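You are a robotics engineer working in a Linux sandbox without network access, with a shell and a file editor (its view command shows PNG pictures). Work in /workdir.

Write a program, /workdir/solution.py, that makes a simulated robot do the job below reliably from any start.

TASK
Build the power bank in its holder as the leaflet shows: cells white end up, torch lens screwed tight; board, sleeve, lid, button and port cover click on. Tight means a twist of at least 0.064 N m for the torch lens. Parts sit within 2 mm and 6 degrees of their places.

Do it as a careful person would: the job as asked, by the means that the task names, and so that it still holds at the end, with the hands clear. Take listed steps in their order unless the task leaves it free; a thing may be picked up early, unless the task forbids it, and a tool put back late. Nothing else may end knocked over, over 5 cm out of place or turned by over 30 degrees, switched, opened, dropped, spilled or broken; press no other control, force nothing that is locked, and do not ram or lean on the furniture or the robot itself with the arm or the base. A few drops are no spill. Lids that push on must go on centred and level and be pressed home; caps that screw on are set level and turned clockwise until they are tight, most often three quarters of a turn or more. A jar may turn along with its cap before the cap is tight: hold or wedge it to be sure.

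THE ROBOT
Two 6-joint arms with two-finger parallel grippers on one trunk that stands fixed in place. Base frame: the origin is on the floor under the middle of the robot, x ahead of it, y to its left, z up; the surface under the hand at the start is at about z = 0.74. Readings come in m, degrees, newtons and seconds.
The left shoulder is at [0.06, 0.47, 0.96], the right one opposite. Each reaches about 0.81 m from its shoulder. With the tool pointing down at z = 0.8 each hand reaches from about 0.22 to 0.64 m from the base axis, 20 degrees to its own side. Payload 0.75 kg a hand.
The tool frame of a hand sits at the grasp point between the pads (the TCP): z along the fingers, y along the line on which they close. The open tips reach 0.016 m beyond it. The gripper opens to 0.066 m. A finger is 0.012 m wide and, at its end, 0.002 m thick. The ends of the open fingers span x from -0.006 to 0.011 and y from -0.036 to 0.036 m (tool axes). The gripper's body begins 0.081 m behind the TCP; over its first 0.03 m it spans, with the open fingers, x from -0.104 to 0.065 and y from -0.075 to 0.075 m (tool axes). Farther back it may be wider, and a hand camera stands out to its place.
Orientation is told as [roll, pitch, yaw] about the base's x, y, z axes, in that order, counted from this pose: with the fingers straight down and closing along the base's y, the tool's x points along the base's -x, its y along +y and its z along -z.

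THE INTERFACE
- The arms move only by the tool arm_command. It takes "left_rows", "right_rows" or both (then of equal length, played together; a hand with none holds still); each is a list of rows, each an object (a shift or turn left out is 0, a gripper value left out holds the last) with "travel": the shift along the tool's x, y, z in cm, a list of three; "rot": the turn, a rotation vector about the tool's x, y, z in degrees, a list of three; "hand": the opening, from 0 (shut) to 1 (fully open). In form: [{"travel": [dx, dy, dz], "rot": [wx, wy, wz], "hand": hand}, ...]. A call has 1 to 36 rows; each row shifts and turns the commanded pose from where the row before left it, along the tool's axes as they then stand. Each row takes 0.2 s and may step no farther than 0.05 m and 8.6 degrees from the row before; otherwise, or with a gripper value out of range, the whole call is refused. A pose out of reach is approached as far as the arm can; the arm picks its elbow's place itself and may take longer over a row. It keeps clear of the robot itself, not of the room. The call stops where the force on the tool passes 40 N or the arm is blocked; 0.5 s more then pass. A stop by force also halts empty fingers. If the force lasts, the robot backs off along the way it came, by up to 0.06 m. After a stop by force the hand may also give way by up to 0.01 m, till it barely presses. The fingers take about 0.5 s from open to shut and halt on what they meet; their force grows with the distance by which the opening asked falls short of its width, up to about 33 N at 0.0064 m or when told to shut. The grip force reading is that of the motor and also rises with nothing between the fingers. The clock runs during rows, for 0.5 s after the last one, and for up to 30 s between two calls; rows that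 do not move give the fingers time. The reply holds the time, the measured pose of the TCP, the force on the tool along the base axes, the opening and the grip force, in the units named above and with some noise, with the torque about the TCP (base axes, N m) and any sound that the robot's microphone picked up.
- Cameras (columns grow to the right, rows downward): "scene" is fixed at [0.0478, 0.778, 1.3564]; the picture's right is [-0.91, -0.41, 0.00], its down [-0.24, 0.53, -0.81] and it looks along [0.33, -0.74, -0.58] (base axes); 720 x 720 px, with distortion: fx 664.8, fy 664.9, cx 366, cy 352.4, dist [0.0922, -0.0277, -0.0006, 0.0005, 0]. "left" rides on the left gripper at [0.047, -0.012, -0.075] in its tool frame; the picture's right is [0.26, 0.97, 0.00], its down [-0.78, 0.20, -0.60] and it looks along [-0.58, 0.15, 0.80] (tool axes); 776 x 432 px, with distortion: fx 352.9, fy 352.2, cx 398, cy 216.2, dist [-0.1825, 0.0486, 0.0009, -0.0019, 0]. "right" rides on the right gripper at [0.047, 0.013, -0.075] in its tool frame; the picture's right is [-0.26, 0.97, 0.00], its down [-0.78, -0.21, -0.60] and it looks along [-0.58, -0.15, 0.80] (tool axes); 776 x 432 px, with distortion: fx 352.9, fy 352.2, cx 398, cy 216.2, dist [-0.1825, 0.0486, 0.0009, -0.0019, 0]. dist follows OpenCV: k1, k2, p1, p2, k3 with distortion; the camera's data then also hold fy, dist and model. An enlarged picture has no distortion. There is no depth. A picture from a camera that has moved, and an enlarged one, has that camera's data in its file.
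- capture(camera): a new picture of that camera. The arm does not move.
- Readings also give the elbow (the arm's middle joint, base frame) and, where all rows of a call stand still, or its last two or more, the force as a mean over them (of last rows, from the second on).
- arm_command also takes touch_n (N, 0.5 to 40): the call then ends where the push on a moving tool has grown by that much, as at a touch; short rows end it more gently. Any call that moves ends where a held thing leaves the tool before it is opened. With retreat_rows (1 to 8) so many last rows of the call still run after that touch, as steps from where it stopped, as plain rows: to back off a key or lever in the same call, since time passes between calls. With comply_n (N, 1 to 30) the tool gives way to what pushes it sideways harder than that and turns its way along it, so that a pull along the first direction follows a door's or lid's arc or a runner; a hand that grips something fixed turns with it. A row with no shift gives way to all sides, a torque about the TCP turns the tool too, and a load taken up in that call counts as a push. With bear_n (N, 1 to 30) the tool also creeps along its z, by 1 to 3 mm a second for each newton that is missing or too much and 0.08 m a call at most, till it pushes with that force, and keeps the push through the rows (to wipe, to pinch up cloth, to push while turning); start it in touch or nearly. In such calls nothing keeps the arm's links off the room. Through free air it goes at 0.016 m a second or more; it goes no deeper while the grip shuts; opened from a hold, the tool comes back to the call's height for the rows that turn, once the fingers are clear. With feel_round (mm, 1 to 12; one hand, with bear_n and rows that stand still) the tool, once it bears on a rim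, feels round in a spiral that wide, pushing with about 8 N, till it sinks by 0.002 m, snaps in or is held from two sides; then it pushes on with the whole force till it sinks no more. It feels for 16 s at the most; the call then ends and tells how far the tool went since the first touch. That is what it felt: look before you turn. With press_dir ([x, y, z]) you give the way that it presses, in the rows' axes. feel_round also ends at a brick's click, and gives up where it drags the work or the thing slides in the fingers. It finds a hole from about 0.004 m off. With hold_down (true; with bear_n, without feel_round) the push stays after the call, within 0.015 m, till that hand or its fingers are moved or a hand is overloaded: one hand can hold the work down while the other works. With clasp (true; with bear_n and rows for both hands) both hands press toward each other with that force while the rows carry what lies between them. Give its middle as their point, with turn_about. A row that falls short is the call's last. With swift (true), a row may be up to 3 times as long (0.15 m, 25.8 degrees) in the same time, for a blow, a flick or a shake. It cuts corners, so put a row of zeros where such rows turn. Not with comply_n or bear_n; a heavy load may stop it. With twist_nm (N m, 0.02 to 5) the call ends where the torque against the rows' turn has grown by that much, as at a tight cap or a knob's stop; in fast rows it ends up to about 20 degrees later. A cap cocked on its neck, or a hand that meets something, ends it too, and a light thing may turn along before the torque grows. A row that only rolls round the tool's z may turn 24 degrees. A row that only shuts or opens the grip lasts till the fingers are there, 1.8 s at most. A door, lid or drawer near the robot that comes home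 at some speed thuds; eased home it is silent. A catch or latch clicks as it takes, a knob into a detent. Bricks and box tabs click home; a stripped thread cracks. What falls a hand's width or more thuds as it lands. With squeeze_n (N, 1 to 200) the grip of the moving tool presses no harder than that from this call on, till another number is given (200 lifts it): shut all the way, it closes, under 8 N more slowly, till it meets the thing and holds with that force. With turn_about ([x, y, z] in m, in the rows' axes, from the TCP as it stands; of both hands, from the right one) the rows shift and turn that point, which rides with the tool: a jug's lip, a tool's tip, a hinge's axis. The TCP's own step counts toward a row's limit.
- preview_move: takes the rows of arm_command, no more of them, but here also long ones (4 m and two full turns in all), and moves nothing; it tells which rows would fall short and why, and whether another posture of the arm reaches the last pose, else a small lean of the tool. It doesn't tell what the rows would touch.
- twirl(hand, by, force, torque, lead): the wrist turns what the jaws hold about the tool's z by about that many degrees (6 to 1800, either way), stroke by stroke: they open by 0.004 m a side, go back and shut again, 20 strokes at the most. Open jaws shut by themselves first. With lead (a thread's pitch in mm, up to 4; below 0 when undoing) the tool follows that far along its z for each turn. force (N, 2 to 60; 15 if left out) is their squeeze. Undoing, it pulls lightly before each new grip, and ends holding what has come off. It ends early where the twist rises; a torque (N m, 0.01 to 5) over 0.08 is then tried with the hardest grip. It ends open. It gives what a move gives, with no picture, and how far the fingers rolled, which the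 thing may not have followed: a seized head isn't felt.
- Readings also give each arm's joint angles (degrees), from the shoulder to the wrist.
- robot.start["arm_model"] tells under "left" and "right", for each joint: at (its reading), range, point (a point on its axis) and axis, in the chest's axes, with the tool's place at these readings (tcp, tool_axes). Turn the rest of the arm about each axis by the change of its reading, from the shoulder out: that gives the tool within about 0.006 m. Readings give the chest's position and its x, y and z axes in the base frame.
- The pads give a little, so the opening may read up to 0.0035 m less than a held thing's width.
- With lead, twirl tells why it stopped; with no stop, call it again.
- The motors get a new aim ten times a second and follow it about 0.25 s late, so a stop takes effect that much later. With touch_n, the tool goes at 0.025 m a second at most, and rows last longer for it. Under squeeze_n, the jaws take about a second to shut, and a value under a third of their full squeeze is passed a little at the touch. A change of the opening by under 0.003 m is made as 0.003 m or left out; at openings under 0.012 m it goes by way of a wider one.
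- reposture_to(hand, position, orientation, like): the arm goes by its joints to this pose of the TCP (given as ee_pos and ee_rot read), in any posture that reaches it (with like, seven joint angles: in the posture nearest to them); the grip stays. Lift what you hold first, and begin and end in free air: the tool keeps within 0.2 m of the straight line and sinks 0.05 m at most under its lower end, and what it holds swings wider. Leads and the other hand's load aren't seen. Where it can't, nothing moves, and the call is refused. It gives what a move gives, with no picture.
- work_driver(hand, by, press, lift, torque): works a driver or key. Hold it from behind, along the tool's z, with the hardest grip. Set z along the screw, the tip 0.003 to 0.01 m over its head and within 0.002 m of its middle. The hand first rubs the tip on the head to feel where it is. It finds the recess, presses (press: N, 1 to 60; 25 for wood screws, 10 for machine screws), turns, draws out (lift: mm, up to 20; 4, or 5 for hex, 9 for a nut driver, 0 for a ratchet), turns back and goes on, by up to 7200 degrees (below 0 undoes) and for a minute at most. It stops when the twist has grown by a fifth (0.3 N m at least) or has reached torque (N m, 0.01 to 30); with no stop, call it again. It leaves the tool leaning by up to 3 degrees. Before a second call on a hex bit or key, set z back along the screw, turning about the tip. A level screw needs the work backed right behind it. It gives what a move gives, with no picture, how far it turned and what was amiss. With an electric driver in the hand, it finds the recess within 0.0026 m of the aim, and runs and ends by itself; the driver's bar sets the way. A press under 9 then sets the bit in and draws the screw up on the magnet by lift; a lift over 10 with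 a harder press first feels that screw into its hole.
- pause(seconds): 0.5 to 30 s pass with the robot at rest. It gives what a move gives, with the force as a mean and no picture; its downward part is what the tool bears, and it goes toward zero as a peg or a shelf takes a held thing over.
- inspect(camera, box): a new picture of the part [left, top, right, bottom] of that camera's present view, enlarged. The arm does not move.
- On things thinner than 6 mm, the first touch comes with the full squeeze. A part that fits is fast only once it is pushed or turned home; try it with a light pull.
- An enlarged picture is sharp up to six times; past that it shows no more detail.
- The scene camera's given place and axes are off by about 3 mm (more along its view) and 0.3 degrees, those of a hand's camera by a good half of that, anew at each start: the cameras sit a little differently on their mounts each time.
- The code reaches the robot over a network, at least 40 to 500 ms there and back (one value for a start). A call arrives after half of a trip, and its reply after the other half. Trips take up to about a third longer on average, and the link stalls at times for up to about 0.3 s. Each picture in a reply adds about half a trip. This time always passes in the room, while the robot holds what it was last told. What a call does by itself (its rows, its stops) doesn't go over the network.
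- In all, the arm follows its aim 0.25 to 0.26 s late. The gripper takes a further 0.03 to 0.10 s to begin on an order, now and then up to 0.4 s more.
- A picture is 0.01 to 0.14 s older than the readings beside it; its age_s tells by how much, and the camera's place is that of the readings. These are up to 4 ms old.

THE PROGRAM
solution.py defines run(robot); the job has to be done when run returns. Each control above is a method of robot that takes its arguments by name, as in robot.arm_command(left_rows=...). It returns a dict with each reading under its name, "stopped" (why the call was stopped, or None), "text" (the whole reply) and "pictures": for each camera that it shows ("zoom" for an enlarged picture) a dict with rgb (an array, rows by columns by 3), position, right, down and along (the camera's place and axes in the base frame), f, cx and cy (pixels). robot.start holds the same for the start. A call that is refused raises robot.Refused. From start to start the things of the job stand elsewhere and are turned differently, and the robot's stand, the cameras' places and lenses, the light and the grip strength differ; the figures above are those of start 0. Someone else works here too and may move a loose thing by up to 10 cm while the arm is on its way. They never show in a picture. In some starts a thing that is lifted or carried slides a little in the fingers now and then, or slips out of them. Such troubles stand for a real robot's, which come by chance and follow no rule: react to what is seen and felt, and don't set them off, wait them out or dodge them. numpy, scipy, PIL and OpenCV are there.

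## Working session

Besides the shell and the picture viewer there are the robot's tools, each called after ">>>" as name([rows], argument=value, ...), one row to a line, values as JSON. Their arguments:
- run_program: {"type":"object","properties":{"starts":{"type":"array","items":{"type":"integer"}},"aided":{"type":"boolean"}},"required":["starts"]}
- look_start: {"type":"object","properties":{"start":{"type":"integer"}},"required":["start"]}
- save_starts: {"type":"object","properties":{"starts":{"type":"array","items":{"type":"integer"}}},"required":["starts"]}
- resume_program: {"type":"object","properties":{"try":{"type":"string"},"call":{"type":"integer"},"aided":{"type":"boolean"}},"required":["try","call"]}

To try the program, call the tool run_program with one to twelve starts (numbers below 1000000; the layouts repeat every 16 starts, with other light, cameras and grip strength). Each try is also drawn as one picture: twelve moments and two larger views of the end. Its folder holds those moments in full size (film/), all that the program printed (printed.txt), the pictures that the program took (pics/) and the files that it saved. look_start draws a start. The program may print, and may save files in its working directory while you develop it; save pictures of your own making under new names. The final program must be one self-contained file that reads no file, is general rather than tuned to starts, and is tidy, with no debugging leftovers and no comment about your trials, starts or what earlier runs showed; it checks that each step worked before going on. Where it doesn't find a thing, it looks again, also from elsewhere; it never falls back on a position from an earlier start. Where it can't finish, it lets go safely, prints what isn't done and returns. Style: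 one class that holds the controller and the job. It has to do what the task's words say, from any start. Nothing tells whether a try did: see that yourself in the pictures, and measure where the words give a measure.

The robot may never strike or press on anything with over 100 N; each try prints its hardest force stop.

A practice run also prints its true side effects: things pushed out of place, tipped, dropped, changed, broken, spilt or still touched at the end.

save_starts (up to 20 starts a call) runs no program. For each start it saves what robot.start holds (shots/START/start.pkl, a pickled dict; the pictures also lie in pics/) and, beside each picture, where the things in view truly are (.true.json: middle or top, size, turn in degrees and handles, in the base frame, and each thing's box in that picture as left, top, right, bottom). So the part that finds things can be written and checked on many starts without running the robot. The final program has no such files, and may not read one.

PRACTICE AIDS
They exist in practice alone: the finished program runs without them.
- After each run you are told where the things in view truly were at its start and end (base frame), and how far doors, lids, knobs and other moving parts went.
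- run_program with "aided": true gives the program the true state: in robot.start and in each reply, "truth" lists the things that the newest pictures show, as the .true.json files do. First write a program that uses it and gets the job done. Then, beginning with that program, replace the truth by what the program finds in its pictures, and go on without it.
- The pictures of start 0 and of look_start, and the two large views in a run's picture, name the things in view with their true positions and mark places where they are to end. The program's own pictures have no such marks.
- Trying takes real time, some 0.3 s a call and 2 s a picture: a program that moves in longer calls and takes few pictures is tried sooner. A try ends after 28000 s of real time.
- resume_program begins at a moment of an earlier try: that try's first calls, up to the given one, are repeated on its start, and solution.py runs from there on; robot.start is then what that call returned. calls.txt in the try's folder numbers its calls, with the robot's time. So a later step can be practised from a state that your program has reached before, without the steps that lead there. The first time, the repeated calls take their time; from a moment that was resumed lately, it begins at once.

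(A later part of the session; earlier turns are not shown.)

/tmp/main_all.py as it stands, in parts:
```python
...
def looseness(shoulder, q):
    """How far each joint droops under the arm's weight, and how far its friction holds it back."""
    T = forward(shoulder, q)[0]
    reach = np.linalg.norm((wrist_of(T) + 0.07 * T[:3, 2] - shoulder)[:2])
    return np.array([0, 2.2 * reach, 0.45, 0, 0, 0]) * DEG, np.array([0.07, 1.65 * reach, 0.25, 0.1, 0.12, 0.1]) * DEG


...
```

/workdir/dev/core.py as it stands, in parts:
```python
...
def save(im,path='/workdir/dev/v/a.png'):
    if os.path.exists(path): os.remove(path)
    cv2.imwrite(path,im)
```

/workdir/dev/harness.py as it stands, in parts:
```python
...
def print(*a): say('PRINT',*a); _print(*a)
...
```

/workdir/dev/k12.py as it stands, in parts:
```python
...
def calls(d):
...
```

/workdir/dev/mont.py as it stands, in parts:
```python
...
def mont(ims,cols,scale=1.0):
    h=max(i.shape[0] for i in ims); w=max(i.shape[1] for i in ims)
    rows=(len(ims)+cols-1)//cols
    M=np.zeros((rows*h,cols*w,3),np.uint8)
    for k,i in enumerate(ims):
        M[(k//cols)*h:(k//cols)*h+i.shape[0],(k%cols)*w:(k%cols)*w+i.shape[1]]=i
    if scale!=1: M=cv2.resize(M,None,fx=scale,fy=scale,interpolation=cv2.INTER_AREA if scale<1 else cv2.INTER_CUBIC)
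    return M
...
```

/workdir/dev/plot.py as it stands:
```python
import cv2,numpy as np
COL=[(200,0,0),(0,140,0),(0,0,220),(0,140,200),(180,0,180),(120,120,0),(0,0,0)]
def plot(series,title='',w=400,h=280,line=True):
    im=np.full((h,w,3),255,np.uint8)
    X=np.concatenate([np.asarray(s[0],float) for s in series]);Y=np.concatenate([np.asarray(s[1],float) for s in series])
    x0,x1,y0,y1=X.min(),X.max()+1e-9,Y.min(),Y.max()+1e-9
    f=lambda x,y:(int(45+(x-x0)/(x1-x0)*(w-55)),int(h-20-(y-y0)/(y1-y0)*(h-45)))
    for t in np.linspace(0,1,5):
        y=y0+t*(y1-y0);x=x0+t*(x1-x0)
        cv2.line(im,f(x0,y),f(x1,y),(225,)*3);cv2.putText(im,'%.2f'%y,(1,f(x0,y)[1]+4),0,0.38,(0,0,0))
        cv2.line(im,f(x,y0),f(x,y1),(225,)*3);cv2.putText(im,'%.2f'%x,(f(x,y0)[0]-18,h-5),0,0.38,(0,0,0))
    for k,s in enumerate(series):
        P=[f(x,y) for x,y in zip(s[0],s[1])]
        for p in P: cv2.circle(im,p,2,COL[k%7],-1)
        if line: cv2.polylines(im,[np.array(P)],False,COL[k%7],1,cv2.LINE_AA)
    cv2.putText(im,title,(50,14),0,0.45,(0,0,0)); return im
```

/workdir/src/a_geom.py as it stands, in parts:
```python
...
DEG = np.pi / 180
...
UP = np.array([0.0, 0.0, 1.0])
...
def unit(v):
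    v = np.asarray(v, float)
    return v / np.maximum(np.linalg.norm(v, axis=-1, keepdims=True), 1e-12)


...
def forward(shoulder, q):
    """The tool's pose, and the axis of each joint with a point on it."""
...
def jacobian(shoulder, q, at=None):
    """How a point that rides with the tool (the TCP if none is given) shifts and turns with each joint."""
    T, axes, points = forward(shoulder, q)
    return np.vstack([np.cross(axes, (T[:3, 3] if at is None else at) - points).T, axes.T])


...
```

View /workdir/dev/v/a.png

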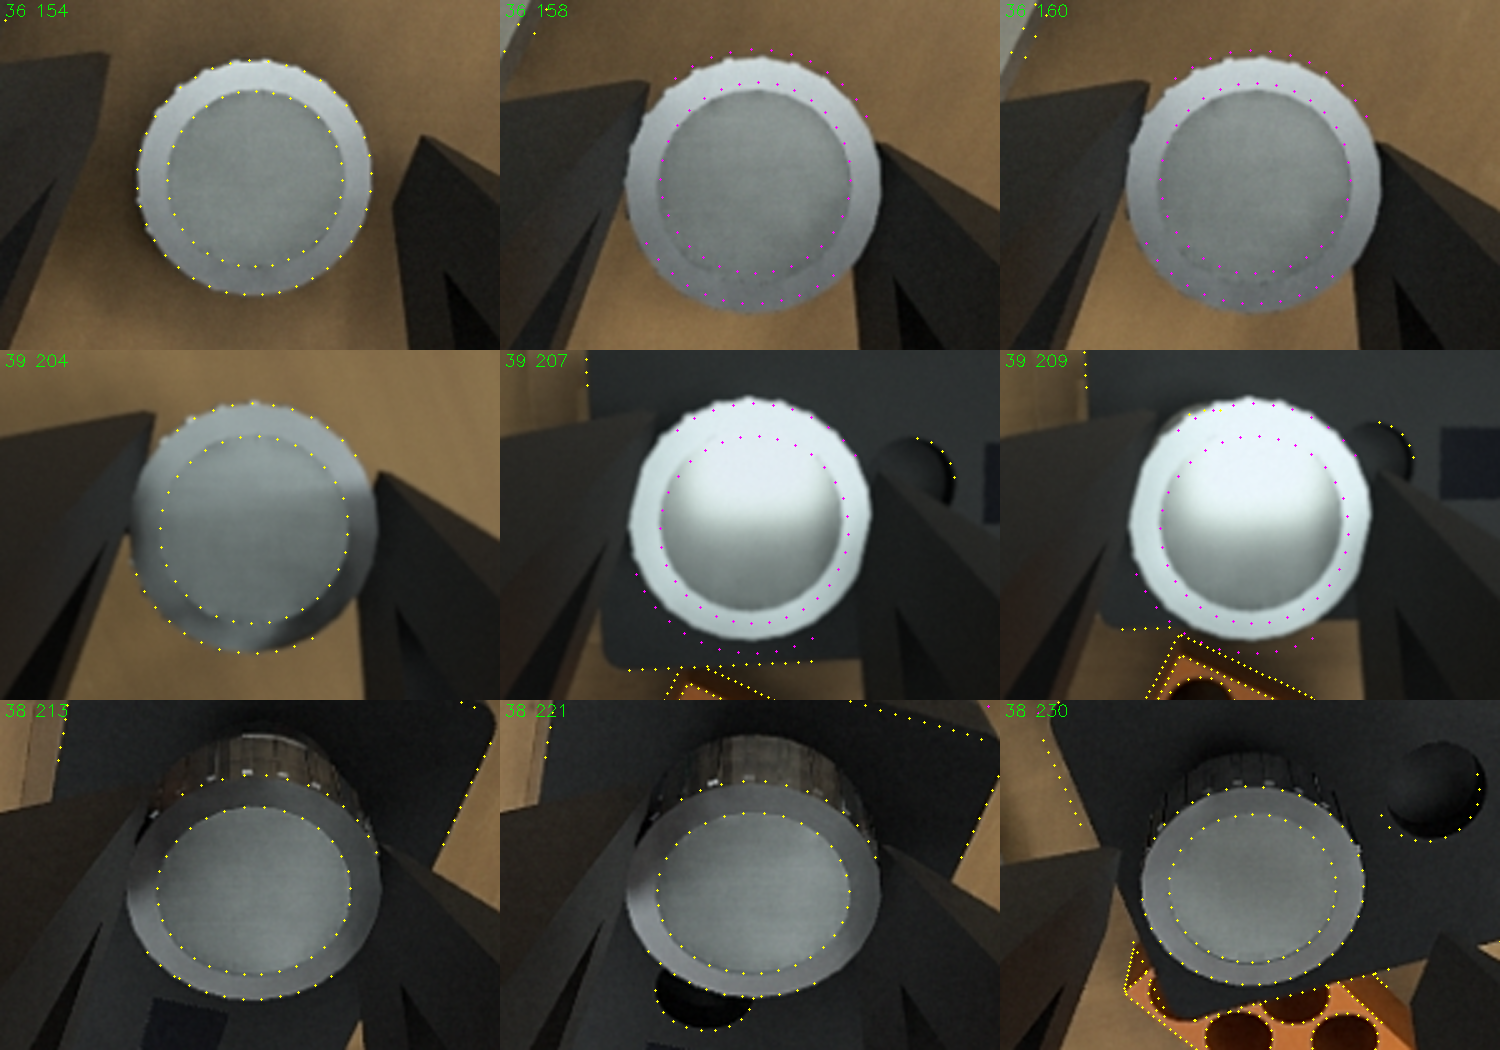

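```bash
cd /workdir; cat > dev/k20.py <<'E'
import sys; sys.path.insert(0,'/workdir/dev')
from k12 import *
rows=[]
for d in sys.argv[1:]:
    C=calls(d)
    for c in C:
        if c.r['stopped'] or 'out of reach' in c.r['text']: break
        W=np.r_[c.r.get(c.h+'_mean force',c.r[c.h+'_ft_force']),c.r[c.h+'_torque']]; J=jacobian(c.sh,c.q)
        rad=unit((forward(c.sh,c.q)[0][:3,3]-c.sh)*(1,1,0))
        rows.append(np.r_[(c.qs[-1]-c.q+looseness(c.sh,c.q)[0])/DEG,-J.T@W,W[2],W[:3]@rad,W[:3]@np.cross(UP,rad),(c.q-c.q0)/DEG,c.q[2]/DEG])
R=np.array(rows); print(len(R))
ims=[]
for j in range(5):
    m=R[:,12]>9; k=np.polyfit(R[m,6+j],R[m,j],1); print(j,'K push',1/k[0]/DEG,'offset deg',k[1],'res',np.std(R[m,j]-np.polyval(k,R[m,6+j])))
    ims.append(plot([(R[~m,j],R[~m,6+j]),(R[m,j],R[m,6+j])],'j%d tau vs dq'%j,w=440,h=330,line=False))
ims.append(plot([(R[:,12],R[:,13]),(R[:,12],R[:,14])],'radial, tangential vs Fz',w=440,h=330,line=False))
save(mont(ims,3))
E
python3 dev/k20.py runs/027_start* runs/026_start16
```

```text
2003
0 K push 194.68673586439832 offset deg -0.03371709550774374 res 0.16430741234756582
1 K push 285.36118560138715 offset deg 0.4131239988901827 res 0.3407188796934569
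2 K push 283.58765077902854 offset deg 0.07934607950786182 res 0.4742476483290793
3 K push 69.28533998649651 offset deg 0.051959152123385074 res 0.18871483039784023
4 K push 163.75020629606308 offset deg -0.009566405936165371 res 0.3342873538763077
```

View /workdir/dev/v/a.png

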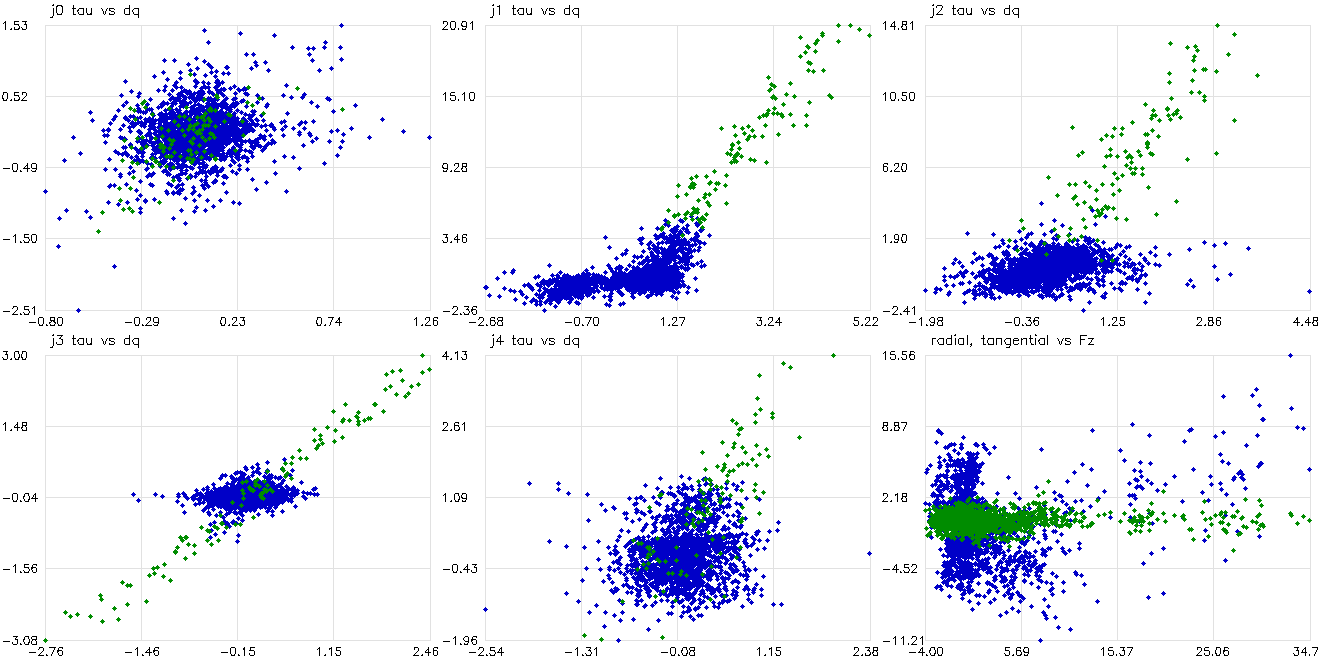

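```bash
cd /workdir; wc -l src/*.py dev/shapes2.py dev/harness.py; cat mk.sh; cat src/a_geom.py src/b_shapes.py
```

```text
  201 src/a_geom.py
   98 src/b_shapes.py
  278 src/c_vision.py
  118 src/d_parts.py
  115 src/e_find.py
  478 src/f_main.py
  421 src/g_job.py
   43 dev/shapes2.py
   79 dev/harness.py
 1831 total
#!/bin/bash
# usage: mk.sh dev/files...
cd /workdir; cat src/a_geom.py src/b_shapes.py dev/shapes2.py src/c_vision.py src/d_parts.py $(ls src/e_*.py 2>/dev/null) src/f_main.py src/g_job.py "$@" > solution.py; python3 -m py_compile solution.py
"""Builds the power bank in its holder, steering both arms by what their cameras see."""
from functools import cache
from types import SimpleNamespace as Record

import cv2
import numpy as np

MM = 0.001
DEG = np.pi / 180
HANDS = ("left", "right")
DOWN = np.diag([-1.0, 1.0, -1.0])
UP = np.array([0.0, 0.0, 1.0])


# ---------------------------------------------------------------- poses

def rotation(vector):
    return cv2.Rodrigues(np.asarray(vector, float))[0]


def rotation_vector(R):
    half = 0.5 * np.array([R[2, 1] - R[1, 2], R[0, 2] - R[2, 0], R[1, 0] - R[0, 1]])
    sine, cosine = np.linalg.norm(half), (np.trace(R) - 1) / 2
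    if sine < 1e-6:
        return half if cosine > 0 else cv2.Rodrigues(np.ascontiguousarray(R))[0].ravel()
    return half * np.arctan2(sine, cosine) / sine


def rot_x(a):
    c, s = np.cos(a), np.sin(a)
    return np.array([[1, 0, 0], [0, c, -s], [0, s, c]])


def rot_y(a):
    c, s = np.cos(a), np.sin(a)
    return np.array([[c, 0, s], [0, 1, 0], [-s, 0, c]])


def rot_z(a):
    c, s = np.cos(a), np.sin(a)
    return np.array([[c, -s, 0], [s, c, 0], [0, 0, 1]])


def pose(R=None, p=(0, 0, 0)):
    T = np.eye(4)
    if R is not None:
        T[:3, :3] = R
    T[:3, 3] = p
    return T


def flat_pose(x, y, z, yaw=0.0):
    return pose(rot_z(yaw), (x, y, z))


def inverse(T):
    return pose(T[:3, :3].T, -T[:3, :3].T @ T[:3, 3])


def apply(T, points):
    return np.asarray(points) @ T[:3, :3].T + T[:3, 3]


def shifted(T, by):
    return pose(T[:3, :3], T[:3, 3] + by)


def nudged(T, twist):
    """T shifted by twist[:3] and turned about its own origin by twist[3:], both in the outer axes."""
    return pose(rotation(twist[3:]) @ T[:3, :3], T[:3, 3] + twist[:3])


def difference(A, B):
    """The twist that nudges B to A."""
    return np.r_[A[:3, 3] - B[:3, 3], rotation_vector(A[:3, :3] @ B[:3, :3].T)]


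def lever(origin, point):
    """Turns a twist about one point into the same motion told about another."""
    L = np.eye(6)
    L[:3, 3:] = -skew(point - origin)
    return L


def turned_axes(T):
    """Turns a twist in T's axes into one in the outer axes."""
    return np.kron(np.eye(2), T[:3, :3])


def spread_of(shift, turn):
    """The covariance of a twist from its standard deviations in mm and degrees."""
    return np.diag(np.r_[np.broadcast_to(shift, 3) * MM, np.broadcast_to(turn, 3) * DEG] ** 2)


def yaw_of(T):
    return np.arctan2(T[1, 0], T[0, 0])


def tilt_of(T):
    return np.arccos(np.clip(T[2, 2], -1, 1))


def wrap(angle, period=2 * np.pi):
    return (angle + period / 2) % period - period / 2


def unit(v):
    v = np.asarray(v, float)
    return v / np.maximum(np.linalg.norm(v, axis=-1, keepdims=True), 1e-12)


def skew(v):
    return np.array([[0, -v[2], v[1]], [v[2], 0, -v[0]], [-v[1], v[0], 0]])


def orthonormal(R):
    u, _, vt = np.linalg.svd(R)
    return u @ vt


def between(A, B, step, turn):
    """Poses on the straight way from A to B, A left out."""
    d = difference(B, A)
    n = int(max(1, np.ceil(np.linalg.norm(d[:3]) / step), np.ceil(np.linalg.norm(d[3:]) / turn)))
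    return [nudged(A, d * k / n) for k in range(1, n + 1)]


# ---------------------------------------------------------------- kinematics

UPPER_ARM = np.array([0.05955, 0.0, 0.30])
FOREARM = 0.30
WRIST = 0.19974
LONGEST = 0.603
JOINT_LOW = np.array([-175, -104, 2, -175, -105, -175]) * DEG
JOINT_HIGH = np.array([175, 70, 178, 175, 126, 175]) * DEG


def forward(shoulder, q):
    """The tool's pose, and the axis of each joint with a point on it."""
    R1 = rot_z(q[0])
    R2 = R1 @ rot_y(q[1])
    R3 = R2 @ rot_y(q[2])
    R4 = R3 @ rot_z(q[3])
    R5 = R4 @ rot_y(q[4])
    elbow = shoulder + R2 @ UPPER_ARM
    wrist = elbow + FOREARM * R3[:, 2]
    axes = np.array([UP, R1[:, 1], R1[:, 1], R3[:, 2], R4[:, 1], R5[:, 2]])
    points = np.array([shoulder, shoulder, elbow, wrist, wrist, wrist])
    return pose(R5 @ rot_z(q[5]), wrist + WRIST * R5[:, 2]), axes, points


def jacobian(shoulder, q, at=None):
    """How a point that rides with the tool (the TCP if none is given) shifts and turns with each joint."""
    T, axes, points = forward(shoulder, q)
    return np.vstack([np.cross(axes, (T[:3, 3] if at is None else at) - points).T, axes.T])


def spare_reach(shoulder, wrist):
    """How much farther out the wrist could go at its height before the elbow is straight or the shoulder at its stop."""
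    w = wrist - shoulder
    out, _, up = rot_y(JOINT_HIGH[1] - 0.7 * DEG) @ UPPER_ARM
    straight = np.sqrt(np.maximum(LONGEST ** 2 - w[..., 2] ** 2, 0.01))
    stopped = out + np.sqrt(np.maximum(FOREARM ** 2 - np.minimum(w[..., 2] - up, 0) ** 2, 0))
    return np.minimum(straight, stopped) - np.hypot(w[..., 0], w[..., 1])


def wrist_of(T):
    return T[..., :3, 3] - WRIST * T[..., :3, 2]


def drawn_in(shoulder, T, spare=0.0):
    """T shifted level toward the shoulder till so much reach is to spare."""
    return shifted(T, unit((wrist_of(T) - shoulder) * (1, 1, 0)) * min(spare_reach(shoulder, wrist_of(T)) - spare, 0))


def joints_for(shoulder, T):
    """The elbow-up joint angles for a tool pose; for one out of reach, those of the stretched arm."""
    w = wrist_of(T) - shoulder
    upper, offset = np.linalg.norm(UPPER_ARM), np.arctan2(UPPER_ARM[0], UPPER_ARM[2])
    bend = np.arccos(np.clip((w @ w - upper ** 2 - FOREARM ** 2) / (2 * upper * FOREARM), -1, 1))
    lean = np.arctan2(np.hypot(w[0], w[1]), w[2]) - np.arctan2(FOREARM * np.sin(bend), upper + FOREARM * np.cos(bend))
    waist = np.arctan2(w[1], w[0])
    R = (rot_z(waist) @ rot_y(lean + bend)).T @ T[:3, :3]
    return np.array([waist, lean - offset, bend + offset, np.arctan2(R[1, 2], R[0, 2]),
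                     np.arccos(np.clip(R[2, 2], -1, 1)), np.arctan2(R[2, 1], -R[2, 0])])


def read_pose(reply, hand):
    roll, pitch, yaw = np.array(reply[hand + "_ee_rot"]) * DEG
    return pose(rot_z(yaw) @ rot_y(pitch) @ rot_x(roll) @ DOWN, reply[hand + "_ee_pos"])


def read_angles(T):
    """A tool's orientation as the robot tells it."""
    R = T[:3, :3] @ DOWN
    return (np.array([np.arctan2(R[2, 1], R[2, 2]), -np.arcsin(R[2, 0]), yaw_of(R)]) / DEG).tolist()


def camera_pose(picture):
    return pose(orthonormal(np.array([picture["right"], picture["down"], picture["along"]], float).T), picture["position"])


# ---------------------------------------------------------------- shapes
# A shape is a list of pieces, in mm, with its origin under its middle and x along its length.
# An edge carries a tint: weights of log R, G, B that give more on its inner side than on its outer.

BRIGHT, DARK = (0.33, 0.34, 0.33), (-0.33, -0.34, -0.33)
RED, UNRED = (1, -1, 0), (-1, 1, 0)
BLUE, UNBLUE = (-1, 0, 1), (1, 0, -1)
GREEN, YELLOW, PALE, NAVY = (-1, 1, 0), (0.5, 0.5, -1), (0, 0, 1), (-0.8, -0.3, 0.4)


def oblong(length, width, corner=0.0, at=(0, 0), step=2.0):
    """Points and outward normals along the straight sides of a rectangle."""
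    points, normals = [], []
    for normal, offset, span in (((1, 0), length, width), ((-1, 0), length, width),
                                 ((0, 1), width, length), ((0, -1), width, length)):
        half = span / 2 - corner - 0.8
        along = np.linspace(-half, half, max(2, int(round(span / step - 0.1))))
        points.append(np.array(normal) * offset / 2 + np.outer(along, normal[::-1]) + at)
        normals.append(np.tile(normal, (len(along), 1)))
    return np.vstack(points), np.vstack(normals).astype(float)


def circles(diameter, places=((0, 0),), count=20, gap=0.0):
    """Points and outward normals round circles, leaving out what lies within gap of their x axis."""
    angle = (np.arange(count) + 0.5) * 2 * np.pi / count
    normals = np.c_[np.cos(angle), np.sin(angle)]
    normals = normals[np.abs(normals[:, 1]) >= gap]
    return np.vstack([normals * diameter / 2 + p for p in places]), np.tile(normals, (len(places), 1))


def raised(xy, z):
    return np.c_[xy, np.full(len(xy), float(z))]


def top_edge(loop, z, outline, crease=None):
    """The edge of a top face: outline where the side face is hidden, crease where it shows."""
    side = raised(loop[1], 0)
    return Record(kind="edge", point=raised(loop[0], z) * MM, out=side, face=np.tile(UP, (len(side), 1)),
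                  other=side, tints=(outline, crease))


def hole_edge(loop, z, near, far):
    """The edge of an opening in a top face: near where its wall is hidden, far where the wall shows."""
    edge = top_edge(loop, z, near, far)
    edge.other = -edge.out
    return edge


def marking(loop, z, tint):
    return top_edge(loop, z, tint, tint)


def foot_edge(loop, z, tint):
    side = raised(loop[1], 0)
    down = np.tile(-UP, (len(side), 1))
    return Record(kind="edge", point=raised(loop[0], z) * MM, out=down, face=side, other=down, tints=(tint, None))


def turned_in(loop):
    return loop[0], -loop[1]


def flanks(diameter, low, high, tint, places=((0, 0),), step=2.0):
    """The outline of upright cylinders, which depends on the view."""
    heights = np.linspace(low, high, max(2, int(round((high - low) / step - 0.1))))
    return Record(kind="flank", axis=np.array([(x, y, z) for x, y in places for z in heights]) * MM,
                  radius=diameter / 2 * MM, tints=(tint, None))


def corners(length, width, corner=0.0):
    return [(sx * (length / 2 - corner), sy * (width / 2 - corner)) for sx, sy in ((1, 1), (-1, 1), (-1, -1), (1, -1))]


def prism(normals, offsets, low, high, at):
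    normals = np.vstack([raised(normals, 0), UP, -UP])
    return Record(kind="solid", normals=normals, offsets=(np.r_[offsets, high, -low] + normals[:, :2] @ at) * MM)


def block(length, width, low, high, corner=0.0, at=(0, 0)):
    angle = np.arange(8) * np.pi / 4
    normals = np.c_[np.cos(angle), np.sin(angle)]
    return prism(normals, np.abs(normals) @ (length / 2 - corner, width / 2 - corner) + corner, low, high, at)


def walls(length, width, low, high, thick, corner=0.0):
    return ([block(length - corner, thick, low, high, at=(0, side * (width - thick) / 2)) for side in (1, -1)]
            + [block(thick, width - corner, low, high, at=(side * (length - thick) / 2, 0)) for side in (1, -1)])


def drum(diameter, low, high, at=(0, 0)):
    angle = np.arange(16) * np.pi / 8
    return prism(np.c_[np.cos(angle), np.sin(angle)], np.full(16, 0.49 * diameter), low, high, at)


def hole_places(pitch=21.0):
    return [(i * pitch, j * pitch) for j in (0.5, -0.5) for i in range(-2, 3)]
```

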